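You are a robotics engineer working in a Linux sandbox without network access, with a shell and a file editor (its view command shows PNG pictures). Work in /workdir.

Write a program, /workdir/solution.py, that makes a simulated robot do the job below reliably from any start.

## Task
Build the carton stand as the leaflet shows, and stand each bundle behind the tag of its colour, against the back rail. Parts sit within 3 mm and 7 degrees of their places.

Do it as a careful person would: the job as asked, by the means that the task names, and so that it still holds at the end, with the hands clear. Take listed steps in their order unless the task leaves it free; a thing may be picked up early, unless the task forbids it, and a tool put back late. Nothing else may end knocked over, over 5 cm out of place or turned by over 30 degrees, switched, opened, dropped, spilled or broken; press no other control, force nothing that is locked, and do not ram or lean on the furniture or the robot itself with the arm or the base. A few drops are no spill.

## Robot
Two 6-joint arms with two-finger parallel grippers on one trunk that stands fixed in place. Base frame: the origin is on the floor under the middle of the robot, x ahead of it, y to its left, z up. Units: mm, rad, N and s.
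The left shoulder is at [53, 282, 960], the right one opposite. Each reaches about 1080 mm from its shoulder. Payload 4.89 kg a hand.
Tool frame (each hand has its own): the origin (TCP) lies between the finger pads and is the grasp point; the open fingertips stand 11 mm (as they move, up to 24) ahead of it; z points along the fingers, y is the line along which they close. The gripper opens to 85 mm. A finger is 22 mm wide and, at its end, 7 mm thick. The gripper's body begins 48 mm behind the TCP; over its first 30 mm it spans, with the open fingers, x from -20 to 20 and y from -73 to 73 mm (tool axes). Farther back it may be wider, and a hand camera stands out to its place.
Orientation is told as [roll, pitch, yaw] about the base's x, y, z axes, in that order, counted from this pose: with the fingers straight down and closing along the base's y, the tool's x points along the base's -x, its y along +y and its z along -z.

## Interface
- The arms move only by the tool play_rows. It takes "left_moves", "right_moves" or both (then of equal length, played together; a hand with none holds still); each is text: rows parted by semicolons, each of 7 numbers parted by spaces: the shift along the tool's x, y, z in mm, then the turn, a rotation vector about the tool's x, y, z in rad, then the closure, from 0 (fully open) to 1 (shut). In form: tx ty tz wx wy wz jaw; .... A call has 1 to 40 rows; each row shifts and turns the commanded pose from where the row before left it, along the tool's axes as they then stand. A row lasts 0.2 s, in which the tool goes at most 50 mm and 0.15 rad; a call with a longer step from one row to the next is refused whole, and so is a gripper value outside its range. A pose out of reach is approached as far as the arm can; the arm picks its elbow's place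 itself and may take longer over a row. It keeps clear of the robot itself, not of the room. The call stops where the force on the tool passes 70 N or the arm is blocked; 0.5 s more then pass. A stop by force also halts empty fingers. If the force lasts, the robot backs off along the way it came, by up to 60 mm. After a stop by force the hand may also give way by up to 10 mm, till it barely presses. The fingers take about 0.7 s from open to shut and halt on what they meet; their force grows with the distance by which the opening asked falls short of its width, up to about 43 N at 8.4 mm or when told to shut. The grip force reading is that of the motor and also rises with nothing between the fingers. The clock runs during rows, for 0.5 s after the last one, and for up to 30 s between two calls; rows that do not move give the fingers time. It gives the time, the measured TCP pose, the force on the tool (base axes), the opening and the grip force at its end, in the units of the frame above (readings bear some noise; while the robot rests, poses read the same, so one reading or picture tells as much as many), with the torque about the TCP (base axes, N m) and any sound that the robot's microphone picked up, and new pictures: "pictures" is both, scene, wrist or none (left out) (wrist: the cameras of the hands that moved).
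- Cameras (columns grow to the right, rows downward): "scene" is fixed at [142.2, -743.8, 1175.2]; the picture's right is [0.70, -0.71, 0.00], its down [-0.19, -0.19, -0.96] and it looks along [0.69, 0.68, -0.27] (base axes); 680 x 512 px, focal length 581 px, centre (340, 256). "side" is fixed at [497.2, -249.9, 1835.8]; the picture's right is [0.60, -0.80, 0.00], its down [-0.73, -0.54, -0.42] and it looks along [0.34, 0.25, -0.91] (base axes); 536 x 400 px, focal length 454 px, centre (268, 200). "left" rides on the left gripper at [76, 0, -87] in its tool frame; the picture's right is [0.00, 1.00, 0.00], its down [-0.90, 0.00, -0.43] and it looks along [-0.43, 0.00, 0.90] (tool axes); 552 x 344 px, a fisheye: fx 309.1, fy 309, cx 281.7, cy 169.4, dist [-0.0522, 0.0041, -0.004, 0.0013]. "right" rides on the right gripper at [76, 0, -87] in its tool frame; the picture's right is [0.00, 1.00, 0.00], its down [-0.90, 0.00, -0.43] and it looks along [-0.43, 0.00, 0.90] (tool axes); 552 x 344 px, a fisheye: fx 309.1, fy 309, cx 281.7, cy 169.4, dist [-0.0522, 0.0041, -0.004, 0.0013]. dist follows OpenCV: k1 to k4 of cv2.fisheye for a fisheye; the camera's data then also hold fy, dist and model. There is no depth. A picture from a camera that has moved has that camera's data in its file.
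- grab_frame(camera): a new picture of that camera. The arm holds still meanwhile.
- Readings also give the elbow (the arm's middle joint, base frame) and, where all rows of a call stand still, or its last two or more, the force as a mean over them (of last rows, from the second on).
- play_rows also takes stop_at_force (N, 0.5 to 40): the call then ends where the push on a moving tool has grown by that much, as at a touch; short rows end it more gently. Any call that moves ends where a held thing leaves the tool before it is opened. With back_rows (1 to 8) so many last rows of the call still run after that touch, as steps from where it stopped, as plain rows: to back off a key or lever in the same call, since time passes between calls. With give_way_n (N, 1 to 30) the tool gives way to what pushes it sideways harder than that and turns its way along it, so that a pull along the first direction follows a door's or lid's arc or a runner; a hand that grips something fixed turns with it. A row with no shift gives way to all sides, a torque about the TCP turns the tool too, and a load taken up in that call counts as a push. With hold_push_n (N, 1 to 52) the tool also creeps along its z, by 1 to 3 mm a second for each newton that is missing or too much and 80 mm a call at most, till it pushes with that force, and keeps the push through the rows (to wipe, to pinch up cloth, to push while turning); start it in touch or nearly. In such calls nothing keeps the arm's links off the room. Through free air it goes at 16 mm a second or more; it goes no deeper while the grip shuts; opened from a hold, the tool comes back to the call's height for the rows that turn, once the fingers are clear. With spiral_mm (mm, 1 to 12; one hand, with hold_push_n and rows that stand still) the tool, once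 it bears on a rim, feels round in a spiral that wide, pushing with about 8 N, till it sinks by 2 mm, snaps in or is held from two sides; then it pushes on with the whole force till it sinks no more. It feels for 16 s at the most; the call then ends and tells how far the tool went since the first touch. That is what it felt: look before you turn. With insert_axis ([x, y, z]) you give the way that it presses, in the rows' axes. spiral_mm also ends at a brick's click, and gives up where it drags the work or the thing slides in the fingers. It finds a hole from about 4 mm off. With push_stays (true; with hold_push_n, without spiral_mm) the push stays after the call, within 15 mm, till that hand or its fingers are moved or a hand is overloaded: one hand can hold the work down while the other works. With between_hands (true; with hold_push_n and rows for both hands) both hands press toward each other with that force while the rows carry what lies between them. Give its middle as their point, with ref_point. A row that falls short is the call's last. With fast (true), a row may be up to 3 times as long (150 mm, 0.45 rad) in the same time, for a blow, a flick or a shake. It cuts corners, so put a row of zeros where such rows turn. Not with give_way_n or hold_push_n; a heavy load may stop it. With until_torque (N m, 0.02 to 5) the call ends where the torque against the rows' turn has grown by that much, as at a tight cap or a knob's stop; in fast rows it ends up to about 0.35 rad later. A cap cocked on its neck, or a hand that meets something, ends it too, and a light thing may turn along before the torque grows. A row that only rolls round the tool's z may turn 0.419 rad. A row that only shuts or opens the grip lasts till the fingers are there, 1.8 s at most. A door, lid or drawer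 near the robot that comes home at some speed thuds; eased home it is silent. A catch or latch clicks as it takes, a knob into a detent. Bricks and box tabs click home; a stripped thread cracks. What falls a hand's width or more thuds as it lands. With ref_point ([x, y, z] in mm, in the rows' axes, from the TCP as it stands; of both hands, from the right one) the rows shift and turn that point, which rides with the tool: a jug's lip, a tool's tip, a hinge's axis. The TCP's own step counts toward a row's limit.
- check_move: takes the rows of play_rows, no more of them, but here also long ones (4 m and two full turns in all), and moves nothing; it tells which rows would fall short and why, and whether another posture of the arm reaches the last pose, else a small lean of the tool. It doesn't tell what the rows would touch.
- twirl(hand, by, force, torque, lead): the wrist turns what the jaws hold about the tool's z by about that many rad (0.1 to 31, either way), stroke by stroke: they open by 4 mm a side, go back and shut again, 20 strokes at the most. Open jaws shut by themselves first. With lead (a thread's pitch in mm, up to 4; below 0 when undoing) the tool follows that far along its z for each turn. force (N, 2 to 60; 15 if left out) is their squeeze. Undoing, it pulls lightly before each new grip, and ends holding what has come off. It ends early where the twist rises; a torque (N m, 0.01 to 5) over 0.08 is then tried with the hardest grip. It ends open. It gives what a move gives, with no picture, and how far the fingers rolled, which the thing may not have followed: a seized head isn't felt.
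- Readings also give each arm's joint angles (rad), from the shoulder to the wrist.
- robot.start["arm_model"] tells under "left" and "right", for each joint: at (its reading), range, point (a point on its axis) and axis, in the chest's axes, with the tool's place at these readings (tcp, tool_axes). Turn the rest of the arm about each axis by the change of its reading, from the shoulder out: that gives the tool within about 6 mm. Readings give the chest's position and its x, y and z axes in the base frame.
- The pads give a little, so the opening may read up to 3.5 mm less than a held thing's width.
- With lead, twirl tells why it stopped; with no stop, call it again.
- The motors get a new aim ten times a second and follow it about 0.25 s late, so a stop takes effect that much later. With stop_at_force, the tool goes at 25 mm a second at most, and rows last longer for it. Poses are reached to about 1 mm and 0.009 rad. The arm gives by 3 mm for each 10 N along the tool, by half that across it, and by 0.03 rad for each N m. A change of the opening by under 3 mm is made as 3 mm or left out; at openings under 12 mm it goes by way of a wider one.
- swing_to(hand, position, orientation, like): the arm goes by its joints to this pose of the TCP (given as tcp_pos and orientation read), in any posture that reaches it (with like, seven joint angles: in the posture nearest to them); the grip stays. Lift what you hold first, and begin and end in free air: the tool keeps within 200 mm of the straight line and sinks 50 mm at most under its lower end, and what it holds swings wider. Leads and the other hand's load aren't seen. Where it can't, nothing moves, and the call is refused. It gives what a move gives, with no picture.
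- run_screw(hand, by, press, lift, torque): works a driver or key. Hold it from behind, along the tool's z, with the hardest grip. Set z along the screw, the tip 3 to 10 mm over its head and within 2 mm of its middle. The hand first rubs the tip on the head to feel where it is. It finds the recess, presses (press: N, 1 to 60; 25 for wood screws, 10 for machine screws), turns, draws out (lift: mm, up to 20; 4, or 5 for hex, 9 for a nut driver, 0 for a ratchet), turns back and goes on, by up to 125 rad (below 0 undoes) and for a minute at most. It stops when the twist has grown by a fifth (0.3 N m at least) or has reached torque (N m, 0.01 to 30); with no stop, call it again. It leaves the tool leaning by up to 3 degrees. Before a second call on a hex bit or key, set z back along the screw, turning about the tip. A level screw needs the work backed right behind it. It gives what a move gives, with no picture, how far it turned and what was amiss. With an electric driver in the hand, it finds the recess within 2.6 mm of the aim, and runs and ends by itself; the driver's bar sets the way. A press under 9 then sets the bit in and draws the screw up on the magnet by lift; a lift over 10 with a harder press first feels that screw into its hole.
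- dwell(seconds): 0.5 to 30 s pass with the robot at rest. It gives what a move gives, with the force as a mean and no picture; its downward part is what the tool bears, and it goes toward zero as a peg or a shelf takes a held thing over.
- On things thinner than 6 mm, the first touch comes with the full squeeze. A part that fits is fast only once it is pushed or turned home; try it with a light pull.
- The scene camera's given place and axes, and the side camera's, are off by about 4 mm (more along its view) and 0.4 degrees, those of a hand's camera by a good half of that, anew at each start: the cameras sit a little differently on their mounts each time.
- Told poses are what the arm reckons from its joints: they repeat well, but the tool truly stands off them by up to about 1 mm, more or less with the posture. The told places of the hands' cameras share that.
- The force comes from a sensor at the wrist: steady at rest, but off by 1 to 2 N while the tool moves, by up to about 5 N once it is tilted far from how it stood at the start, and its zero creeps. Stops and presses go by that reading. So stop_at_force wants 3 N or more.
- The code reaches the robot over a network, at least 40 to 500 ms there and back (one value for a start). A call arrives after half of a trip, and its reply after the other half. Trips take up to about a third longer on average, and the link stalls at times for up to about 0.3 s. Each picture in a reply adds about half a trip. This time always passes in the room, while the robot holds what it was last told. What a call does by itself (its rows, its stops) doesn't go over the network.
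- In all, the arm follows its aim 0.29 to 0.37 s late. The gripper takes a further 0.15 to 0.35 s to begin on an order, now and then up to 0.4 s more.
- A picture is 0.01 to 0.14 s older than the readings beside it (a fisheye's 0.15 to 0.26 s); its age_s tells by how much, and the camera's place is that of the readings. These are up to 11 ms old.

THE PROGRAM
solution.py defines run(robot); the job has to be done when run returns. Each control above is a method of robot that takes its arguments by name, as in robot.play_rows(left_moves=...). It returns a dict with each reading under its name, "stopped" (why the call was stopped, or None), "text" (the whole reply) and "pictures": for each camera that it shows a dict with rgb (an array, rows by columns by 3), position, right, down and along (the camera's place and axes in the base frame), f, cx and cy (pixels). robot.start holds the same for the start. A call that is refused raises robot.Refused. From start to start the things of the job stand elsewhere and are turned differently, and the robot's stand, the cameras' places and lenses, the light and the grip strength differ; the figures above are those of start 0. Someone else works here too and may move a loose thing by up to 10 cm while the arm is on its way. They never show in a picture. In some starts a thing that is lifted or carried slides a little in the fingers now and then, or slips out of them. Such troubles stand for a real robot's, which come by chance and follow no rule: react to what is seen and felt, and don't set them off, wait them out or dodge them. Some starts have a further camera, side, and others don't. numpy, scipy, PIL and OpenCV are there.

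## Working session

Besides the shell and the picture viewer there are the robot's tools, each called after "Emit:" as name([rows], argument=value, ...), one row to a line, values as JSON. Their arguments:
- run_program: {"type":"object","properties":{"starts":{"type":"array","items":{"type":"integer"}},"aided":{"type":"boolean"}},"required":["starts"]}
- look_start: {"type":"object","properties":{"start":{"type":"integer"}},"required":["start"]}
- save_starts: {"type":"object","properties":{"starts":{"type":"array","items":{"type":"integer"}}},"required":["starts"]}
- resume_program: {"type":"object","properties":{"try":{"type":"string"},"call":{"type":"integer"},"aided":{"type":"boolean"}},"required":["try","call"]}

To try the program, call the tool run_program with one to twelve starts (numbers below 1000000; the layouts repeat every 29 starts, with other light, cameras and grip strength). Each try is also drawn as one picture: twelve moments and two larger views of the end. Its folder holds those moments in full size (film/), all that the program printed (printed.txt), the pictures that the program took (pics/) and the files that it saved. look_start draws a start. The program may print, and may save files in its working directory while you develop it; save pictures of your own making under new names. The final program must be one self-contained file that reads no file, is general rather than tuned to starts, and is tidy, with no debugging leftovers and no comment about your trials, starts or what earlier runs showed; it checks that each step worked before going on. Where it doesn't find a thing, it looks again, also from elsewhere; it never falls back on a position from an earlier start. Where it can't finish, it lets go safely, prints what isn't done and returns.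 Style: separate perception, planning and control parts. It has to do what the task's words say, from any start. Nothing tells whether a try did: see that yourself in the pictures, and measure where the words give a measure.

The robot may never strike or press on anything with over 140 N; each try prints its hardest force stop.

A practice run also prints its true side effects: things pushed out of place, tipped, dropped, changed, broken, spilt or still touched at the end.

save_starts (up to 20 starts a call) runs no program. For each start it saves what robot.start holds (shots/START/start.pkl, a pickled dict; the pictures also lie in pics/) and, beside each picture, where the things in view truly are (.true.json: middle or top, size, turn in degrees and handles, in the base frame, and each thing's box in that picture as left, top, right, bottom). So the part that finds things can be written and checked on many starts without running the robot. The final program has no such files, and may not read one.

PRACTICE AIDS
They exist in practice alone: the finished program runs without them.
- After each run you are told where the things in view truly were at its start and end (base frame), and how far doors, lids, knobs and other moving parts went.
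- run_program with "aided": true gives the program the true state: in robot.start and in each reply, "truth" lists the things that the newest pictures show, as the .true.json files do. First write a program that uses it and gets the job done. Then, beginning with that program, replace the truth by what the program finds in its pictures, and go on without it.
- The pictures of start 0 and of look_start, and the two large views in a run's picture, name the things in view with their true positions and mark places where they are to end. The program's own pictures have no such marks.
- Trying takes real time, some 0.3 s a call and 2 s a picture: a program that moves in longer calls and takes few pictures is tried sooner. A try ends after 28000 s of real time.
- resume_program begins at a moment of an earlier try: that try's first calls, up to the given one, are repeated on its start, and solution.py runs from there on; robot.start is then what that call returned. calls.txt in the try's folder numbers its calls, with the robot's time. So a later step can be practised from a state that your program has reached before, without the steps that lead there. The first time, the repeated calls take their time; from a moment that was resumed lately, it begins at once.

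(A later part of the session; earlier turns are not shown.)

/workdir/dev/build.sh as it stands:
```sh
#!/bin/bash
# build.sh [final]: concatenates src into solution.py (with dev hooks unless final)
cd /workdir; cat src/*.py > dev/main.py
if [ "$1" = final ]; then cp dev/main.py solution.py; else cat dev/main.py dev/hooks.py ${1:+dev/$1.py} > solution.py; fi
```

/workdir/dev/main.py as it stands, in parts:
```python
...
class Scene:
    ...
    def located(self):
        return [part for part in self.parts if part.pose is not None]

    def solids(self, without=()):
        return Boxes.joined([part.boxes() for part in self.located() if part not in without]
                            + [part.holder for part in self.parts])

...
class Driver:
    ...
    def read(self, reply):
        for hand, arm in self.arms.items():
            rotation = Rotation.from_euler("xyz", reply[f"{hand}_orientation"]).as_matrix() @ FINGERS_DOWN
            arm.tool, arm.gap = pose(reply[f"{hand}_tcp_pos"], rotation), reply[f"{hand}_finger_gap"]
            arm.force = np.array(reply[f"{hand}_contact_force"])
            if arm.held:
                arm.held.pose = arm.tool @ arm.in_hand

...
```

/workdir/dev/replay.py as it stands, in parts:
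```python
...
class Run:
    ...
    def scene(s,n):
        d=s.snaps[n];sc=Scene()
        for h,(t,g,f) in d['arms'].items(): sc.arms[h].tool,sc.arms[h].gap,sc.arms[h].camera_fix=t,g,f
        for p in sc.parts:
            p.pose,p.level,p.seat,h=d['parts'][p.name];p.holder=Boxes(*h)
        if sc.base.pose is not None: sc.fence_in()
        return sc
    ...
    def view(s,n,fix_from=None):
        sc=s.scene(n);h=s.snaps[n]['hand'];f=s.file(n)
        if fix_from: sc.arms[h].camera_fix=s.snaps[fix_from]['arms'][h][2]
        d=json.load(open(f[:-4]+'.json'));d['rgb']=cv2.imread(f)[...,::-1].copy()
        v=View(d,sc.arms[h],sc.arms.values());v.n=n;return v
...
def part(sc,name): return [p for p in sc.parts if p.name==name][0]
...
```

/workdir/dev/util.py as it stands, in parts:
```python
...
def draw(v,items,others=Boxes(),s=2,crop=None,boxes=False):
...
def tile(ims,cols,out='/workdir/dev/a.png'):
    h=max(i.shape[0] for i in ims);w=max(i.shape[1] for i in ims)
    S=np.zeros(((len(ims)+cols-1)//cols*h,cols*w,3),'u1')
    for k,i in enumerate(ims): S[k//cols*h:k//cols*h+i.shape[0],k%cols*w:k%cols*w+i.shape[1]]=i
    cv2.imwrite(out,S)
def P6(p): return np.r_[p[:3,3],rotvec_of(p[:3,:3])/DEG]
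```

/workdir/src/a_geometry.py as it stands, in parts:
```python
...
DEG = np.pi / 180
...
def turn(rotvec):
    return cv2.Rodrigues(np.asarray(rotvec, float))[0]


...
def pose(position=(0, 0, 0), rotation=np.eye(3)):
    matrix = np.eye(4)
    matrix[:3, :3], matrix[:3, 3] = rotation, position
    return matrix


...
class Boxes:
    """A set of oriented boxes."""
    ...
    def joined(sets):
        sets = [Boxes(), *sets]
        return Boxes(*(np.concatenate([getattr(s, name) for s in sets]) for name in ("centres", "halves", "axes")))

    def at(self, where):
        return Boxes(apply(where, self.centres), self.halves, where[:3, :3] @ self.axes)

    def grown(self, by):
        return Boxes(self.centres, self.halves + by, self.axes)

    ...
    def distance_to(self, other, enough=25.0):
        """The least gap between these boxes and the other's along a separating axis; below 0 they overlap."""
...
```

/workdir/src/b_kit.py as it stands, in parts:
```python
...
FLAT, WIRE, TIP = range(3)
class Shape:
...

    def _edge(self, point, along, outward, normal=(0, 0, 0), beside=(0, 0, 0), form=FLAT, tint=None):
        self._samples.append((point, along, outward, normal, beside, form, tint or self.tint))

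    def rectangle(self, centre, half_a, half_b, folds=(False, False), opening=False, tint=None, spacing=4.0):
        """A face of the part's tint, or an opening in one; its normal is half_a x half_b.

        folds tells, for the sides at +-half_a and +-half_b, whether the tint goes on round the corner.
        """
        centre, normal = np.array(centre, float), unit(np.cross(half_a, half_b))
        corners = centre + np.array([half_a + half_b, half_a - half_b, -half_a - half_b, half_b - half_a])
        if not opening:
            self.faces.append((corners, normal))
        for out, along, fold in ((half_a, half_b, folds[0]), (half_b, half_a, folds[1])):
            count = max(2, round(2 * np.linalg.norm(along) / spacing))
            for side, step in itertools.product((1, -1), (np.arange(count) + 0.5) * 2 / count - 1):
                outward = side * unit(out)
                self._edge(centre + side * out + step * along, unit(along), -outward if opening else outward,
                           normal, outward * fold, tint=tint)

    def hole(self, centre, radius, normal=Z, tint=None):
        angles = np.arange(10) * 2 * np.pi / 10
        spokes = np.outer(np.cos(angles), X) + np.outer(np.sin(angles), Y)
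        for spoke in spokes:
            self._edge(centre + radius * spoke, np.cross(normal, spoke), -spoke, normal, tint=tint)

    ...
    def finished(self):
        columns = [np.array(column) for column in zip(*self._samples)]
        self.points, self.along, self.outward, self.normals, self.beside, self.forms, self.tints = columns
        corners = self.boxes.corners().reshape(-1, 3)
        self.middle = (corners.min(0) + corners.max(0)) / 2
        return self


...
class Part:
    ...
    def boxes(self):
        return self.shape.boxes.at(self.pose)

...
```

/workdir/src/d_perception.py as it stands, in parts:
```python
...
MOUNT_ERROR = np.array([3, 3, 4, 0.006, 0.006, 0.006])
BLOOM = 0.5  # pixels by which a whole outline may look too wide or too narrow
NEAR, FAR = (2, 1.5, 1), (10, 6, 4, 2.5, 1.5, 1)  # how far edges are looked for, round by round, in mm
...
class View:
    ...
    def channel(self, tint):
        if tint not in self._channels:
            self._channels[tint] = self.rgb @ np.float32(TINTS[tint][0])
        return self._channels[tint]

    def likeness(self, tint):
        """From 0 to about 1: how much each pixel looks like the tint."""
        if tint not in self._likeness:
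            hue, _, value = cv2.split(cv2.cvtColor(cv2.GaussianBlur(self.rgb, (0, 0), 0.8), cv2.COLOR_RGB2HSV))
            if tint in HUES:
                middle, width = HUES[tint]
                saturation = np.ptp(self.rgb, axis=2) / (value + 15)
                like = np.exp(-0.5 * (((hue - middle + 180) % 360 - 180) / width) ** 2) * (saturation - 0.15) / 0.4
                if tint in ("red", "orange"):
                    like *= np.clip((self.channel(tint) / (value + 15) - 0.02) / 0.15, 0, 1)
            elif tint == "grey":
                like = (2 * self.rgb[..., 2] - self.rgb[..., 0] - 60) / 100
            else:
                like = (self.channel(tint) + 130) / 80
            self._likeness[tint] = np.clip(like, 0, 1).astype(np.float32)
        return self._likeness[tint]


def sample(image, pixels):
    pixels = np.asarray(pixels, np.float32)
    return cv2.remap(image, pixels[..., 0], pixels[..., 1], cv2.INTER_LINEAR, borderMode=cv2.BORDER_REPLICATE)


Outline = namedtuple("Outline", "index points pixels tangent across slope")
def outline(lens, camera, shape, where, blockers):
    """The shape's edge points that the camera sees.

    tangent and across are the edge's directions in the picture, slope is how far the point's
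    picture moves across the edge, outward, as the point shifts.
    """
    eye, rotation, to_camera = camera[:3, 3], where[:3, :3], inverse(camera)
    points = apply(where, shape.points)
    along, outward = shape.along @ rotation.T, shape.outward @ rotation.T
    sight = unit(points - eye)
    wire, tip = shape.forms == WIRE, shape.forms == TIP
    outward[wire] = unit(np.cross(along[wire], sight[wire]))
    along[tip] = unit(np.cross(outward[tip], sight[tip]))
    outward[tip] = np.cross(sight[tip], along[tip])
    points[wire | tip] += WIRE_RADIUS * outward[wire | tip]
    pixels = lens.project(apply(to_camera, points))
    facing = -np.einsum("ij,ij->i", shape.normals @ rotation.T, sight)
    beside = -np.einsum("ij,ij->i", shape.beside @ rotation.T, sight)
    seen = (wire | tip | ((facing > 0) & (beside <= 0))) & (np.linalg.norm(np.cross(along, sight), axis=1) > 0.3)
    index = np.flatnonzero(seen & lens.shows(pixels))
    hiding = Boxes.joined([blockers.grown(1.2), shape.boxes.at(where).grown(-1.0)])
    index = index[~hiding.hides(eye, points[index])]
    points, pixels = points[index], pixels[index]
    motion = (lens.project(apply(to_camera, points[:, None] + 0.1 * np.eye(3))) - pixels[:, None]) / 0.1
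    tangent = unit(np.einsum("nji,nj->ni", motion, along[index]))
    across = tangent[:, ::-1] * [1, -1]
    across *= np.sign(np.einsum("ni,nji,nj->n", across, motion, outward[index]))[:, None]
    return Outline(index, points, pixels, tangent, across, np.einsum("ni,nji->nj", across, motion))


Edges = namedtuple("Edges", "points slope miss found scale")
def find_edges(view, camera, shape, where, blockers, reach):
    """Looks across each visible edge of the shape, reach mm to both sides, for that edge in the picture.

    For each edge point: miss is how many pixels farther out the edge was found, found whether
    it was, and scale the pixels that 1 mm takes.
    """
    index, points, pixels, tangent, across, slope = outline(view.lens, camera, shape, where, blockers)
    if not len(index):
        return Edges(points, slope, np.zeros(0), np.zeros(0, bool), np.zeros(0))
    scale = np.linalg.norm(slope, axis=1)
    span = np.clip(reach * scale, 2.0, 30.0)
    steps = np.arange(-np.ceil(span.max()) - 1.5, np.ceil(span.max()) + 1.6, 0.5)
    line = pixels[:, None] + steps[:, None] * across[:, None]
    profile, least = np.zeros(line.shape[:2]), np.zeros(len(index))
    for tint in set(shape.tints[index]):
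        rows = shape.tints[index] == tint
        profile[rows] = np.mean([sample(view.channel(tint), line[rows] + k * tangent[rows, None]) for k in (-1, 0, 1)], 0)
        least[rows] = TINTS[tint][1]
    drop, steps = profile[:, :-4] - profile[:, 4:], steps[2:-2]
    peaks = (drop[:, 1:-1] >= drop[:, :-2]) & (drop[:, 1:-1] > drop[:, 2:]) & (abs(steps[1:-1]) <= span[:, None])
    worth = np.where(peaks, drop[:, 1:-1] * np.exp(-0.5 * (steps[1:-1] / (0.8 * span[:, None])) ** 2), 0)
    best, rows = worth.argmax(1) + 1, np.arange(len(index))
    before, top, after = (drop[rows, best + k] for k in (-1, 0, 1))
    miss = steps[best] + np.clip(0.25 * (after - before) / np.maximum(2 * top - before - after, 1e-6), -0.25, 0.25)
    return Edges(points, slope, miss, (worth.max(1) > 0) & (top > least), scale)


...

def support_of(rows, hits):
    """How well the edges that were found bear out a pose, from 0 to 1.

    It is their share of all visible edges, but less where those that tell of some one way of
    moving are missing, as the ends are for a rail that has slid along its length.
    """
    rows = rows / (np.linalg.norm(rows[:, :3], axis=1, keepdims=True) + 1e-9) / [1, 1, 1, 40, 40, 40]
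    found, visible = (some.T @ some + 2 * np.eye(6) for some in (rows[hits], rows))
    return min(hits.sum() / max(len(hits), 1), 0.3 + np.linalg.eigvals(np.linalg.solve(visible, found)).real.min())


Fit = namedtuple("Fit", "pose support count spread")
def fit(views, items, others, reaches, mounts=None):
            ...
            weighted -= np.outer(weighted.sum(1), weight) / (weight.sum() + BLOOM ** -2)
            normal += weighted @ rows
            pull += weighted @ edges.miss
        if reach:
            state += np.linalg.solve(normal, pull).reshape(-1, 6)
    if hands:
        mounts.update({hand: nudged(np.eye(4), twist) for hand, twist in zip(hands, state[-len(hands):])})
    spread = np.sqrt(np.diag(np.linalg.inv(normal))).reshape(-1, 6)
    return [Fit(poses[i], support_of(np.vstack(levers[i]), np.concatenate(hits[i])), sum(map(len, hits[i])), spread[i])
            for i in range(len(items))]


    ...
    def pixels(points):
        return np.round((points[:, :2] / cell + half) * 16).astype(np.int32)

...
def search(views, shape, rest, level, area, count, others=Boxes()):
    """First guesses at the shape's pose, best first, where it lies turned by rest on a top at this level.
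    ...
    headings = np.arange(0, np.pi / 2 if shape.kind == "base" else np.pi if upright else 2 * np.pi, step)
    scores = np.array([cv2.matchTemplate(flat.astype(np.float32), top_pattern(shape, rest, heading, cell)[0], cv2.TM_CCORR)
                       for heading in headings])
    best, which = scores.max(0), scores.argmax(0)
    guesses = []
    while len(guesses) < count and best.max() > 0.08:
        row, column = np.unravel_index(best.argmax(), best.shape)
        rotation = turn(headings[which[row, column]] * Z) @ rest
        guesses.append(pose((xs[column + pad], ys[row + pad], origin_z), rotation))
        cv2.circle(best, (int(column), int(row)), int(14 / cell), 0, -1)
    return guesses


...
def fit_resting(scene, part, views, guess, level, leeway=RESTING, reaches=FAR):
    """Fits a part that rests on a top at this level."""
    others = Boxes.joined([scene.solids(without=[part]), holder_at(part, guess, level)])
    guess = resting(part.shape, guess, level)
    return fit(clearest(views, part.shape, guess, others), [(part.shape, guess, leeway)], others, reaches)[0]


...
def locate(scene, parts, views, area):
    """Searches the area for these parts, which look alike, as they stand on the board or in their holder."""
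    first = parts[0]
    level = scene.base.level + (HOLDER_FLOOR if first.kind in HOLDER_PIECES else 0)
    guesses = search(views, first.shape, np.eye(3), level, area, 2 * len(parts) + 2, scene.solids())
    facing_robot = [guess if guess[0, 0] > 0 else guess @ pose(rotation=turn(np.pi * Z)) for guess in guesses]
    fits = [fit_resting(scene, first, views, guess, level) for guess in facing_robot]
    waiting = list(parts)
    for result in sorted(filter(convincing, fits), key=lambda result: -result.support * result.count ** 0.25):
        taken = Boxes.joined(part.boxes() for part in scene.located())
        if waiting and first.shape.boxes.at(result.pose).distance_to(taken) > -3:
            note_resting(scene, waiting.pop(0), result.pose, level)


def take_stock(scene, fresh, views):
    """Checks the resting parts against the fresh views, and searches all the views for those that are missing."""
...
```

```bash
cd /workdir; export OMP_NUM_THREADS=1; grep -v play runs/009*/printed.txt | cut -c1-170 | head -40; cat > dev/dbg2.py <<'EOF'
from replay import *
r=Run('009');ns=sorted(r.snaps);print(ns)
sc=r.scene(ns[-1])
views=[r.view(n,ns[-1]) for n in ns[11:17]]
p=part(sc,'green bundle')
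x,y,z=sc.base.pose[:3,3];level=sc.base.level
gs=search(views,p.shape,np.eye(3),level,(x-330,x+230,y-560,y+560),8,sc.solids())
for g in gs+[pose((897,-323,758),turn(2*DEG*Z))]:
    f=fit_resting(sc,p,views,g,level);print(P6(g),P6(f.pose),f.support,f.count,f.spread)
EOF
python dev/dbg2.py
```

```text
[ 24    61s]    fit base yellow [4, 6, 8, 10, 13, 15, 17, 19, 21, 24] sup 1.00 n 2363 moved [ 0.99 -1.81  5.04  0.    0.01 -0.19] sd [0.28 0.25 0.52 0.07 0.07 0.12]
[ 24    61s] mounts {'left': array([-0.24,  0.42,  1.2 , -0.1 ,  0.14,  0.  ]), 'right': array([-0.51,  1.1 , -3.06, -0.35, -0.11,  0.13])}
[ 36    85s]    fit base yellow [36, 34, 26, 32] sup 1.00 n 963 moved [ 0.35  0.4  -0.09  0.02 -0.03  0.01] sd [0.33 0.34 0.3  0.07 0.07 0.05]
[ 36    85s]    fit bundle red [32, 26, 30, 28] sup 0.72 n 705 moved [ 0.62  0.73 -0.19  0.05 -0.01  1.96] sd [0.61 0.46 0.41 0.12 0.12 0.11]
[ 36    85s]    fit bundle red [32, 26, 30, 28] sup 0.66 n 706 moved [  3.24 -10.31  -0.02   0.08   0.02  -9.23] sd [0.65 0.47 0.42 0.12 0.13 0.12]
[ 36    85s]    fit bundle orange [30, 32, 26, 28] sup 0.83 n 594 moved [ 2.07 -7.89  0.02 -0.06 -0.1  -9.66] sd [0.52 0.41 0.43 0.13 0.13 0.11]
[ 36    85s]    fit bundle orange [30, 26, 32, 28] sup 0.83 n 595 moved [-1.07  3.66  0.16 -0.06 -0.1   1.94] sd [0.51 0.41 0.43 0.12 0.13 0.1 ]
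[ 36    85s]    fit bundle blue [36, 26, 30, 28] sup 0.63 n 222 moved [-0.67 -2.34 -0.09  0.02 -0.    2.01] sd [1.12 0.66 0.62 0.23 0.23 0.18]
[ 36    85s]    fit bundle blue [36, 26, 30, 28] sup 0.63 n 222 moved [ 2.3   9.46 -0.09 -0.03  0.    1.99] sd [1.13 0.66 0.62 0.23 0.23 0.18]
[ 36    85s]    fit bundle blue [34, 36, 30, 28] sup 0.61 n 210 moved [  2.14 -13.47   0.04   0.03   0.05  -9.2 ] sd [1.23 0.72 0.68 0.24 0.23 0.3 ]
[ 36    85s]    fit rail grey [32, 26, 30, 36] sup 0.98 n 220 moved [-0.17 -0.51  0.02  0.1   0.01 -0.88] sd [0.42 0.47 0.54 0.22 0.33 0.12]
[ 36    85s]    fit rail grey [26, 32, 36, 30] sup 0.98 n 220 moved [-0.08 14.14 -0.14  0.11 -0.01 -0.87] sd [0.42 0.48 0.54 0.22 0.33 0.12]
[ 36    85s]    fit rail grey [26, 32, 30, 36] sup 0.98 n 220 moved [  2.82 -12.24   0.02   0.1    0.01  -0.89] sd [0.42 0.48 0.54 0.22 0.33 0.12]
[ 36    85s]    fit hoop dark [26, 32, 36, 34] sup 0.84 n 313 moved [ 1.67  1.29 -0.24 -0.16  0.11  2.14] sd [0.74 0.58 0.6  0.24 0.3  0.16]
[ 36    85s]    fit hoop dark [26, 32, 36, 34] sup 0.92 n 288 moved [10.08  2.04  0.13 -0.1   0.04  2.21] sd [0.77 0.67 0.64 0.26 0.3  0.16]
[ 36    85s]    fit bundle blue [36, 26, 30, 28] sup 0.63 n 222 moved [-0.67 -2.34 -0.09  0.02 -0.    2.01] sd [1.12 0.66 0.62 0.23 0.23 0.18]
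[ 36    85s]    fit bundle blue [36, 26, 30, 28] sup 0.63 n 222 moved [ 2.3   9.46 -0.09 -0.03  0.    1.99] sd [1.13 0.66 0.62 0.23 0.23 0.18]
[ 36    85s]    fit bundle blue [34, 36, 30, 28] sup 0.61 n 210 moved [  2.14 -13.47   0.04   0.03   0.05  -9.2 ] sd [1.23 0.72 0.68 0.24 0.23 0.3 ]
[ 48   112s]    fit base yellow [48, 42, 44, 38] sup 0.99 n 621 moved [-0.14  0.09 -0.06  0.04 -0.04  0.01] sd [0.35 0.38 0.32 0.1  0.09 0.06]
[ 48   112s]    fit hoop dark [48, 38, 40, 42] sup 0.97 n 185 moved [ 0.82  0.23 -0.13  0.03 -0.   -0.27] sd [0.46 0.45 0.41 0.16 0.16 0.19]
[ 48   112s]    fit hoop dark [48, 38, 42, 40] sup 0.95 n 210 moved [ 0.79  0.08 -0.2   0.02  0.03 -0.14] sd [0.44 0.43 0.38 0.16 0.16 0.2 ]
[ 48   112s]    fit rail grey [48, 42, 38, 44] sup 0.99 n 166 moved [ 0.2  -0.38 -0.04  0.02 -0.04 -0.13] sd [0.35 0.43 0.45 0.16 0.17 0.12]
[ 48   112s]    fit bundle orange [38, 48, 46, 44] sup 0.90 n 475 moved [-0.26  0.01  0.11  0.01  0.02  0.04] sd [0.38 0.38 0.34 0.12 0.11 0.11]
[ 48   112s]    fit bundle red [38, 44, 48, 46] sup 0.55 n 386 moved [-0.45 -0.07  0.11  0.04  0.02 -0.02] sd [0.44 0.42 0.37 0.13 0.1  0.14]
[ 48   112s]    fit bundle red [38, 44, 48, 46] sup 0.55 n 383 moved [-0.77 -0.14  0.26  0.05  0.05  0.01] sd [0.55 0.52 0.48 0.18 0.13 0.14]
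[ 48   112s]    fit bundle red [30, 48, 46, 28] sup 0.77 n 719 moved [-0.05  0.65  0.12  0.1   0.07  1.95] sd [0.54 0.39 0.38 0.11 0.11 0.09]
[ 48   112s]    fit bundle red [48, 30, 46, 28] sup 0.76 n 717 moved [  2.87 -11.1    0.1    0.09   0.09  -9.76] sd [0.54 0.39 0.39 0.1  0.11 0.09]
[ 48   112s]    fit bundle blue [46, 30, 28, 48] sup 0.83 n 432 moved [-0.37  0.38 -0.1  -0.08 -0.    2.01] sd [0.64 0.45 0.44 0.16 0.17 0.12]
[ 48   112s]    fit hoop dark [36, 38, 40, 34] sup 0.94 n 314 moved [ 1.73  0.47 -0.5   0.04 -0.02  1.99] sd [0.72 0.46 0.57 0.24 0.3  0.12]
[ 48   112s]    fit hoop dark [38, 42, 34, 40] sup 0.95 n 320 moved [ 2.66  0.42 -0.49  0.03 -0.03  1.98] sd [0.52 0.45 0.5  0.22 0.27 0.14]
[ 48   112s]    fit hoop dark [32, 38, 40, 34] sup 0.95 n 340 moved [ 5.98  1.42 -0.34  0.06  0.    2.01] sd [0.57 0.5  0.57 0.23 0.28 0.13]
[ 48   112s]    fit hoop dark [42, 38, 40, 34] sup 0.94 n 326 moved [-9.44  1.47 -0.63  0.05 -0.09  1.98] sd [0.54 0.48 0.53 0.23 0.28 0.13]
[ 60   136s]    fit base yellow [58, 52, 56, 50] sup 1.00 n 674 moved [-0.18 -0.21 -0.02  0.05 -0.01 -0.  ] sd [0.35 0.34 0.32 0.09 0.08 0.07]
[ 60   136s]    fit hoop dark [56, 60, 50, 54] sup 0.86 n 236 moved [-0.07  0.25 -0.1  -0.01 -0.01 -0.01] sd [0.45 0.51 0.37 0.16 0.16 0.23]
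[ 60   136s]    fit hoop dark [60, 52, 50, 54] sup 0.89 n 302 moved [ 0.04  0.18 -0.28 -0.    0.01 -0.12] sd [0.44 0.45 0.35 0.16 0.16 0.22]
[ 60   136s]    fit hoop dark [56, 54, 52, 50] sup 0.91 n 316 moved [-0.02  0.08 -0.35 -0.02 -0.    0.01] sd [0.44 0.41 0.36 0.15 0.16 0.17]
[ 60   136s]    fit hoop dark [56, 50, 52, 54] sup 0.92 n 305 moved [-0.24  0.12 -0.38 -0.01  0.    0.03] sd [0.43 0.43 0.35 0.16 0.16 0.18]
[ 60   136s]    fit hoop dark [54, 56, 52, 50] sup 0.88 n 329 moved [-0.07  0.06 -0.34  0.   -0.01 -0.04] sd [0.45 0.4  0.36 0.15 0.16 0.15]
[ 60   136s]    fit rail grey [60, 54, 52, 58] sup 0.99 n 311 moved [-0.18 -0.03 -0.2  -0.01  0.01  0.05] sd [0.36 0.46 0.38 0.14 0.17 0.09]
[ 60   136s]    fit bundle blue [54, 58, 56, 60] sup 0.99 n 183 moved [-0.11  0.02  0.02 -0.04 -0.02 -0.13] sd [0.56 0.53 0.4  0.13 0.12 0.18]
[2, 4, 6, 8, 10, 13, 15, 17, 19, 21, 24, 26, 28, 30, 32, 34, 36, 38, 40, 42, 44, 46, 48, 50, 52, 54, 56, 58, 60]
[ 896.02 -323.49  758.74    0.      0.      0.  ] [ 896.92 -322.67  758.73    0.02    0.04    1.76] 0.340587002960409 404 [0.74 0.64 0.48 0.01 0.   0.  ]
[ 893.02 -311.49  758.74    0.      0.     18.  ] [ 894.81 -312.46  758.84    0.06   -0.01   18.14] 0.25 284 [0.85 0.77 0.57 0.01 0.   0.01]
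[ 899.02 -335.49  758.74    0.      0.      0.  ] [ 897.25 -323.22  758.56   -0.07   -0.01    1.87] 0.339811403757898 404 [0.76 0.66 0.49 0.01 0.   0.  ]
[ 827.02 -323.49  758.74    0.      0.      0.  ] [ 826.92 -325.22  758.9     0.09   -0.02    2.59] 0.23296703296703297 455 [0.77 0.73 0.54 0.01 0.01 0.01]
[ 830.02 -335.49  758.74    0.      0.     18.  ] [ 827.12 -325.66  758.77    0.03   -0.02    3.02] 0.23516483516483516 455 [0.78 0.74 0.54 0.01 0.01 0.01]
[ 830.02 -311.49  758.74    0.      0.    162.  ] [ 826.88 -324.76  758.94    0.05    0.19 -177.92] 0.23684210526315788 456 [0.78 0.73 0.54 0.01 0.01 0.01]
[ 905.02 -314.49  758.74    0.      0.    174.  ] [ 897.11 -322.44  758.67   -0.      0.12 -178.28] 0.3405505162875869 404 [0.74 0.64 0.48 0.01 0.   0.  ]
[ 965.02 -320.49  758.74    0.      0.      0.  ] [ 966.81 -318.15  758.68    0.24    0.05    5.13] 0.3640822676165155 280 [1.02 0.67 0.59 0.01 0.01 0.01]
[ 897. -323.  758.    0.    0.    2.] [ 896.94 -322.66  758.73    0.02    0.04    1.77] 0.34058487115484015 404 [0.74 0.64 0.48 0.01 0.   0.  ]
```

```bash
cd /workdir; export OMP_NUM_THREADS=1; cat >> dev/dbg2.py <<'EOF'
p.pose=pose((897,-323,758.7),turn(2*DEG*Z))
ims=[]
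for v in views:
    im=draw(v,[(p.shape,p.pose) for p in sc.located()],Boxes.joined(p.holder for p in sc.parts),s=1);cv2.putText(im,str(v.n),(4,16),0,.6,(0,255,255),1);ims.append(im)
tile(ims,3)
EOF
python dev/dbg2.py >/dev/null
```

```text
(no output)
```

View /workdir/dev/a.png

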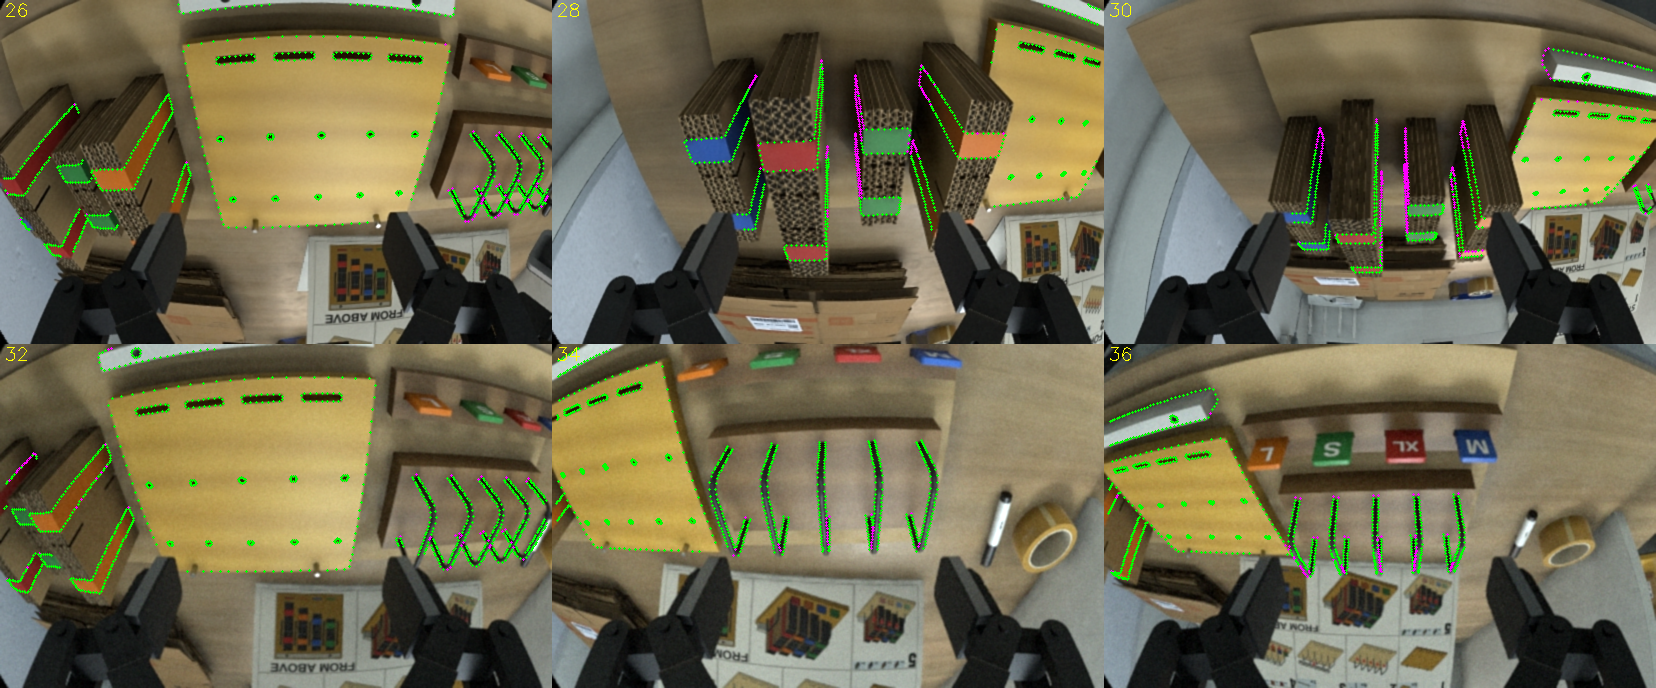

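```bash
cd /workdir; export OMP_NUM_THREADS=1; cat > dev/dbg3.py <<'EOF'
from replay import *
r=Run('009');ns=sorted(r.snaps)
sc=r.scene(ns[-1])
views=[r.view(n,ns[-1]) for n in ns[11:17]]
for h in sc.hoops: print(P6(h.pose));h.pose=None;h.holder=Boxes()
p=sc.hoops[0]
x,y,z=sc.base.pose[:3,3];level=sc.base.level+4
_m=cv2.matchTemplate;F={}
def m(a,*k):F['f']=a;return _m(a,*k)
cv2.matchTemplate=m
gs=search(views,p.shape,np.eye(3),level,(x-330,x+230,y-560,y+560),12,sc.solids())
for g in gs:
    f=fit_resting(sc,p,views,g,level);print(P6(g),P6(f.pose),f.support,f.count)
cv2.imwrite('dev/a.png',np.rot90(F['f'])*255)
EOF
python dev/dbg3.py
```

```text
[906.06 278.69 762.54   0.    -0.     1.94]
[907.62 233.79 762.54   0.     0.     2.  ]
[911.   143.93 762.54   0.     0.     2.01]
[909.68 188.93 762.54   0.    -0.     1.98]
[912.74  98.98 762.54   0.    -0.     1.99]
[ 911.02 -429.49  762.54    0.      0.      0.  ] [ 909.46 -427.76  762.45   -0.02   -0.01   -5.42] 0.16666666666666666 54
[ 895.02 -429.49  762.54    0.      0.      0.  ] [ 894.81 -426.35  762.48   -0.03   -0.     -0.59] 0.1016949152542373 59
[905.02 232.51 762.54   0.     0.     0.  ] [906.83 233.71 762.3   -0.16   0.11   2.14] 0.8402555910543131 313
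[891.02 230.51 762.54   0.     0.     0.  ] [895.46 232.45 762.68  -0.23   0.02   1.92] 0.36951446899397095 306
[ 665.02 -333.49  762.54    0.      0.     90.  ] [ 663.91 -334.63  762.54   -0.     -0.01   92.25] 0.44255336420365426 48
[705.02  22.51 762.54   0.     0.    96.  ] [704.14  23.28 762.64  -0.03   0.04  91.23] 0.3711340206185567 97
[707.02 -17.49 762.54   0.     0.    96.  ] [705.67 -16.24 762.54  -0.03   0.02  91.39] 0.3561749548373401 90
[ 703.02 -183.49  762.54    0.      0.     90.  ] [ 704.89 -185.05  761.76    0.05   -0.07   92.25] 0.38981910143024207 98
[ 665.02 -349.49  762.54    0.      0.     90.  ] [ 664.54 -349.34  762.55   -0.01   -0.     92.21] 0.4382207696319572 47
[697.02 230.51 762.54   0.     0.    90.  ] [698.88 223.   762.55   0.03  -0.02  91.66] 0.2692307692307692 104
[895.02 276.51 762.54   0.     0.     0.  ] [905.23 278.46 762.67  -0.1    0.04   2.21] 0.9236111111111112 288
[ 879.02 -429.49  762.54    0.      0.      0.  ] [ 879.66 -427.04  762.5    -0.02    0.01    2.01] 0.07228915662650602 83[ WARN:0@1.572] global loadsave.cpp:1063 imwrite_ Unsupported depth image for selected encoder is fallbacked to CV_8U.
```

View /workdir/dev/a.png

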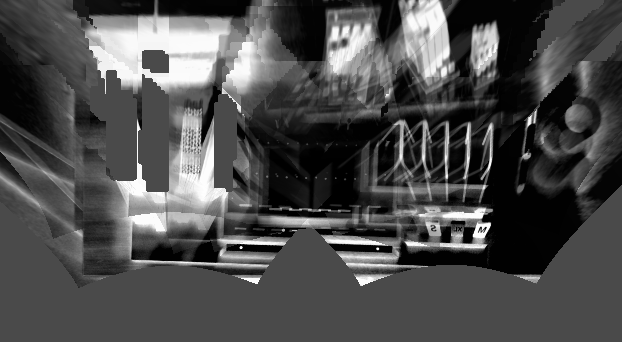

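```bash
cd /workdir; export OMP_NUM_THREADS=1; python - <<'EOF'
p='src/d_perception.py';s=open(p).read()
s=s.replace("like = (self.channel(tint) + 130) / 80","like = (cv2.morphologyEx(self.channel(tint), cv2.MORPH_TOPHAT, np.ones((17, 17))) - 15) / 60")
s=s.replace('''    return Outline(index, points, pixels, tangent, across, np.einsum("ni,nji->nj", across, motion))
''','''    slope = np.einsum("ni,nji->nj", across, motion)
    wide = np.einsum("nj,nj->n", slope, outward[index]) * shape.depths[index] > 2.5
    return Outline(*(column[wide] for column in (index, points, pixels, tangent, across, slope)))
''')
s=s.replace('''    return Edges(points, slope, miss, (worth.max(1) > 0) & (top > least), scale)
''','''    found = (worth.max(1) > 0) & (top > least)
    lit = sample(view.rgb, pixels[:, None] + np.array([-2.5, 2.5])[:, None] * across[:, None]).max((1, 2)) > GLOOM
    return Edges(*(column[found | lit] for column in (points, slope, miss, found, scale)))
''')
s=s.replace('''BLOOM = 0.5''','''GLOOM = 45.0  # where the picture is darker, a missing edge tells nothing
BLOOM = 0.5''')
open(p,'w').write(s)
p='src/b_kit.py';s=open(p).read()
s=s.replace('''    def _edge(self, point, along, outward, normal=(0, 0, 0), beside=(0, 0, 0), form=FLAT, tint=None):
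        self._samples.append((point, along, outward, normal, beside, form, tint or self.tint))
''','''    def _edge(self, point, along, outward, normal=(0, 0, 0), beside=(0, 0, 0), form=FLAT, tint=None, depth=np.inf):
        """An edge point of a face with this normal, which reaches depth back from it and may go on into a face beside."""
        self._samples.append((point, along, outward, normal, beside, form, tint or self.tint, depth))
''')
s=s.replace('''                           normal, outward * fold, tint=tint)''','''                           normal, outward * fold, tint=tint, depth=np.inf if fold else 2 * np.linalg.norm(out))''')
s=s.replace("-spoke, normal, tint=tint)","-spoke, normal, tint=tint, depth=2 * radius)")
s=s.replace("self.forms, self.tints = columns","self.forms, self.tints, self.depths = columns")
open(p,'w').write(s)
EOF
dev/build.sh; python dev/dbg3.py 2>/dev/null; python dev/dbg2.py
```

```text
[906.06 278.69 762.54   0.    -0.     1.94]
[907.62 233.79 762.54   0.     0.     2.  ]
[911.   143.93 762.54   0.     0.     2.01]
[909.68 188.93 762.54   0.    -0.     1.98]
[912.74  98.98 762.54   0.    -0.     1.99]
[905.02 232.51 762.54   0.     0.     0.  ] [906.83 233.71 762.3   -0.16   0.11   2.14] 0.8402555910543131 313
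[901.02 276.51 762.54   0.     0.     0.  ] [905.38 278.54 762.62  -0.09   0.02   2.2 ] 0.9270833333333334 288
[871.02 230.51 762.54   0.     0.     6.  ] [873.   232.39 761.98   0.06   0.05   6.37] 0.4291044776119403 268
[909.02 190.51 762.54   0.     0.     0.  ] [908.63 189.04 762.1    0.05   0.06   1.94] 0.8818181818181818 330
[891.02 230.51 762.54   0.     0.     0.  ] [895.46 232.45 762.68  -0.23   0.02   1.92] 0.36951446899397095 306
[885.02 276.51 762.54   0.     0.     6.  ] [891.1  277.3  762.71  -0.16   0.18   4.76] 0.3690847504732737 275
[ 707.02 -163.49  762.54    0.      0.     84.  ] [ 705.74 -166.64  762.33   -0.     -0.01   86.14] 0.14285714285714285 91
[907.02 144.51 762.54   0.     0.     0.  ] [910.49 144.25 762.32   0.14   0.01   1.97] 0.9038461538461539 364
[923.02 348.51 762.54   0.     0.    12.  ] [921.79 348.84 762.51   0.01  -0.01  11.36] 0.21794871794871795 156
[ 703.02 -177.49  762.54    0.      0.     96.  ] [ 704.68 -180.2   761.75    0.05   -0.08   92.3 ] 0.40659564088832933 94
[895.02 188.51 762.54   0.     0.     6.  ] [900.02 189.13 762.12   0.23  -0.     1.75] 0.36086707037025606 327
[915.02 278.51 762.54   0.     0.     0.  ] [905.75 278.74 762.47  -0.07  -0.03   2.17] 0.9305555555555556 288
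[2, 4, 6, 8, 10, 13, 15, 17, 19, 21, 24, 26, 28, 30, 32, 34, 36, 38, 40, 42, 44, 46, 48, 50, 52, 54, 56, 58, 60]
[ 896.02 -323.49  758.74    0.      0.      0.  ] [ 896.95 -322.62  758.72    0.01    0.03    1.81] 0.6128012748339466 212 [0.74 0.66 0.48 0.01 0.   0.  ]
[ 893.02 -311.49  758.74    0.      0.     18.  ] [ 894.92 -312.51  758.83    0.07    0.01   17.71] 0.4186046511627907 172 [0.86 0.81 0.57 0.01 0.   0.01]
[ 899.02 -335.49  758.74    0.      0.      0.  ] [ 897.26 -323.19  758.56   -0.07   -0.01    1.9 ] 0.7027671647666425 200 [0.76 0.68 0.49 0.01 0.   0.01]
[ 827.02 -323.49  758.74    0.      0.      0.  ] [ 826.93 -325.18  758.9     0.09   -0.03    2.62] 0.34813154149921216 283 [0.78 0.73 0.54 0.01 0.01 0.01]
[ 830.02 -335.49  758.74    0.      0.     18.  ] [ 827.14 -325.63  758.76    0.03   -0.03    3.06] 0.3485055420087994 279 [0.78 0.74 0.54 0.01 0.01 0.01]
[ 830.02 -311.49  758.74    0.      0.    162.  ] [ 826.88 -324.76  758.94    0.06    0.19 -177.86] 0.34751678991370627 288 [0.78 0.73 0.54 0.01 0.01 0.01]
[ 905.02 -314.49  758.74    0.      0.    174.  ] [ 897.12 -322.41  758.67    0.01    0.11 -178.24] 0.5994569033638781 213 [0.74 0.66 0.48 0.01 0.   0.  ]
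[ 965.02 -320.49  758.74    0.      0.      0.  ] [ 966.78 -320.43  758.79    0.      0.      1.66] 0.377332672678797 153 [1.   1.11 0.59 0.01 0.01 0.02]
[ 897. -323.  758.    0.    0.    2.] [ 896.98 -322.61  758.71    0.02    0.02    1.82] 0.6127772181952151 212 [0.74 0.66 0.48 0.01 0.   0.  ]
```

View /workdir/dev/a.png

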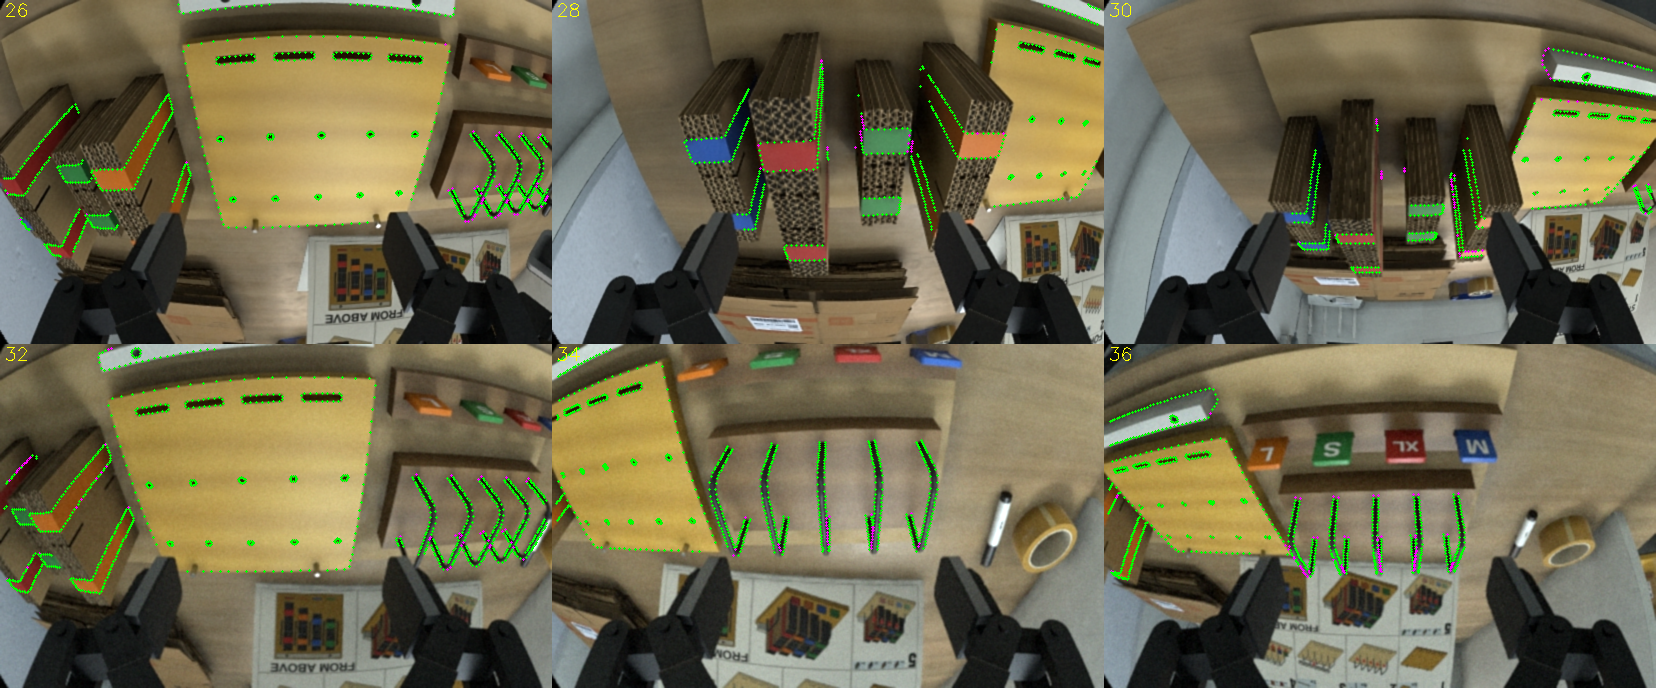

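```bash
cd /workdir; export OMP_NUM_THREADS=1; python - <<'EOF'
p='src/d_perception.py';s=open(p).read()
s=s.replace("def support_of(rows, hits):","def support_of(rows, hits, leeway):")
s=s.replace("+ 1e-9) / [1, 1, 1, 40, 40, 40]","+ 1e-9) * leeway / leeway[0]")
s=s.replace('''    return [Fit(poses[i], support_of(np.vstack(levers[i]), np.concatenate(hits[i])), sum(map(len, hits[i])), spread[i])
            for i in range(len(items))]''','''    return [Fit(poses[i], support_of(np.vstack(levers[i]), np.concatenate(hits[i]), item[2]), sum(map(len, hits[i])), spread[i])
            for i, item in enumerate(items)]''')
open(p,'w').write(s)
EOF
dev/build.sh; cat > dev/stock.py <<'EOF'
"""re-runs take_stock on a run's first survey views"""
from replay import *
r=Run(sys.argv[1]);ns=sorted(r.snaps)
k=int(sys.argv[2]) if len(sys.argv)>2 else 11
sc=r.scene(ns[k]);views=[r.view(n) for n in ns[k:k+6]]
_f=main.note_resting
_fr=main.fit_resting
def fr(sc,p,*a,**k):
    x=_fr(sc,p,*a,**k)
    if x.support>.5: print('   ',p.name,P6(x.pose),'%.2f'%x.support,x.count)
    return x
main.fit_resting=fr
t=time.time();take_stock(sc,views,views);print(time.time()-t)
for p in sc.parts: print(p.name,None if p.pose is None else P6(p.pose))
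EOF
python dev/stock.py 009
```

```text
    base [898.86 -81.6  780.64   0.03  -0.     2.04] 0.97 891
    red bundle [ 899.75 -388.97  758.58    0.01   -0.02    1.94] 0.74 481
    red bundle [ 899.42 -387.92  758.71    0.07   -0.      2.86] 0.70 485
    orange bundle [ 895.09 -256.88  758.92   -0.06   -0.11    1.95] 0.95 542
    blue bundle [ 901.47 -454.92  758.65    0.02   -0.      2.01] 0.99 190
    green bundle [ 896.96 -322.62  758.72    0.01    0.03    1.81] 0.80 212
    back rail [733.98 -87.09 758.76   0.1    0.01   2.12] 0.98 220
    hoop 1 [906.83 233.71 762.31  -0.16   0.11   2.14] 0.84 313
    hoop 1 [908.63 189.03 762.11   0.05   0.06   1.94] 0.88 330
    hoop 1 [905.45 278.58 762.59  -0.09   0.01   2.19] 0.93 288
    hoop 1 [910.49 144.24 762.33   0.14   0.02   1.97] 0.90 364
    green tag [780.54 151.93 762.95  -0.03   0.01   1.97] 0.94 154
    blue tag [776.47 279.47 762.95  -0.03   0.03   1.34] 0.80 93
    blue tag [763.25 261.81 762.83   0.02  -0.02 -72.56] 0.57 74
    blue tag [763.42 286.34 762.51   0.     0.03 -63.49] 0.55 67
    orange tag [782.88  87.99 762.9    0.04   0.03   2.33] 0.98 176
    orange tag [ 910.58 -281.97  762.77    0.01    0.02  -79.57] 0.80 51
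    orange tag [ 837.58 -279.78  762.71   -0.02   -0.    -74.56] 0.95 22
    red tag [778.49 215.25 763.36  -0.06   0.04   2.11] 0.92 112
5.642599582672119
base [898.86 -81.6  780.74   0.    -0.     2.04]
hoop 1 [910.49 144.24 762.54   0.     0.     1.97]
hoop 2 [905.45 278.58 762.54  -0.     0.     2.19]
hoop 3 [908.63 189.03 762.54   0.     0.     1.94]
hoop 4 [906.83 233.71 762.54  -0.     0.     2.14]
hoop 5 None
back rail [733.98 -87.09 758.74   0.     0.     2.12]
green tag [780.54 151.93 762.74  -0.     0.     1.97]
blue tag [776.47 279.47 762.74  -0.     0.     1.34]
orange tag [782.88  87.99 762.74   0.     0.     2.33]
red tag [778.49 215.25 762.74  -0.     0.     2.11]
green bundle [ 896.96 -322.62  758.74    0.      0.      1.81]
blue bundle [ 901.47 -454.92  758.74    0.     -0.      2.01]
orange bundle [ 895.09 -256.88  758.74   -0.     -0.      1.95]
red bundle [ 899.75 -388.97  758.74    0.     -0.      1.94]
```

```bash
cd /workdir; export OMP_NUM_THREADS=1; python - <<'EOF'
p='src/d_perception.py';s=open(p).read()
s=s.replace('''        guesses.append(pose((xs[column + pad], ys[row + pad], origin_z), rotation))
''','''        guess = pose((xs[column + pad], ys[row + pad], origin_z), rotation)
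        if shape.boxes.at(guess).distance_to(others) > -6:
            guesses.append(guess)
''')
s=s.replace("area, 2 * len(parts) + 2, scene.solids())","area, 2 * len(parts) + 4, taken())")
s=s.replace('''    first = parts[0]
    level = scene''','''    def taken():
        return Boxes.joined(part.boxes().grown(2) for part in scene.located())

    first = parts[0]
    level = scene''')
s=s.replace('''        taken = Boxes.joined(part.boxes() for part in scene.located())
        if waiting and first.shape.boxes.at(result.pose).distance_to(taken) > -3:''','''        if waiting and result.count >= 60 and first.shape.boxes.at(result.pose).distance_to(taken()) > -4:''')
open(p,'w').write(s)
EOF
dev/build.sh; python dev/stock.py 009 | tail -28
```

```text
    hoop 1 [906.83 233.71 762.31  -0.16   0.11   2.14] 0.84 313
    hoop 1 [908.63 189.03 762.11   0.05   0.06   1.94] 0.88 330
    hoop 1 [905.45 278.58 762.59  -0.09   0.01   2.19] 0.93 288
    hoop 1 [910.49 144.24 762.33   0.14   0.02   1.97] 0.90 364
    hoop 5 [ 662.22 -291.56  762.51    0.01    0.    -88.13] 0.50 55
    green tag [780.54 151.93 762.95  -0.03   0.01   1.97] 0.94 154
    blue tag [776.47 279.47 762.95  -0.03   0.03   1.34] 0.80 93
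    blue tag [763.25 261.81 762.83   0.02  -0.02 -72.56] 0.57 74
    blue tag [763.42 286.34 762.51   0.     0.03 -63.49] 0.55 67
    orange tag [782.88  87.99 762.9    0.04   0.03   2.33] 0.98 176
    orange tag [ 837.59 -279.81  762.71   -0.02   -0.    -74.36] 0.96 23
    red tag [778.49 215.25 763.36  -0.06   0.04   2.11] 0.92 112
6.262732982635498
base [898.86 -81.6  780.74   0.    -0.     2.04]
hoop 1 [910.49 144.24 762.54   0.     0.     1.97]
hoop 2 [905.45 278.58 762.54  -0.     0.     2.19]
hoop 3 [908.63 189.03 762.54   0.     0.     1.94]
hoop 4 [906.83 233.71 762.54  -0.     0.     2.14]
hoop 5 None
back rail [733.98 -87.09 758.74   0.     0.     2.12]
green tag [780.54 151.93 762.74  -0.     0.     1.97]
blue tag [776.47 279.47 762.74  -0.     0.     1.34]
orange tag [782.88  87.99 762.74   0.     0.     2.33]
red tag [778.49 215.25 762.74  -0.     0.     2.11]
green bundle [ 896.96 -322.62  758.74    0.      0.      1.81]
blue bundle [ 901.47 -454.92  758.74    0.     -0.      2.01]
orange bundle [ 894.97 -256.63  758.74   -0.     -0.      2.04]
red bundle [ 899.75 -388.97  758.74    0.     -0.      1.94]
```

```bash
cd /workdir; export OMP_NUM_THREADS=1; sed -i 's/^for h in sc.hoops: print.*/for h in sc.hoops[4:]: print(P6(h.pose));h.pose=None;h.holder=Boxes()/; s/p=sc.hoops\[0\]/p=sc.hoops[4]/; s/12,sc.solids())/6,Boxes.joined(q.boxes().grown(2) for q in sc.located()))/; s/np.rot90(F\[.f.\])\*255/cv2.resize(np.rot90(F["f"])*255,None,fx=2,fy=2)/' dev/dbg3.py; python dev/dbg3.py 2>/dev/null
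```

```text
[912.74  98.98 762.54   0.    -0.     1.99]
[ 707.02 -163.49  762.54    0.      0.     84.  ] [ 705.74 -166.64  762.33   -0.     -0.01   86.14] 0.14285714285714285 91
[923.02 348.51 762.54   0.     0.    12.  ] [921.9  348.91 762.47   0.    -0.01  11.33] 0.21621621621621623 148
[ 703.02 -177.49  762.54    0.      0.     96.  ] [ 704.68 -180.2   761.75    0.05   -0.08   92.3 ] 0.45122003079054046 94
[ 663.02 -289.49  762.54    0.      0.     90.  ] [ 662.22 -291.58  762.51    0.     -0.01   91.93] 0.5033010898750607 55
[711.02 -25.49 762.54   0.     0.   102.  ] [712.32 -27.03 762.33  -0.01  -0.04 103.1 ] 0.16363636363636364 110
[909.02 346.51 762.54   0.     0.     6.  ] [905.83 345.16 762.4    0.02  -0.01   8.36] 0.24203821656050956 157
```

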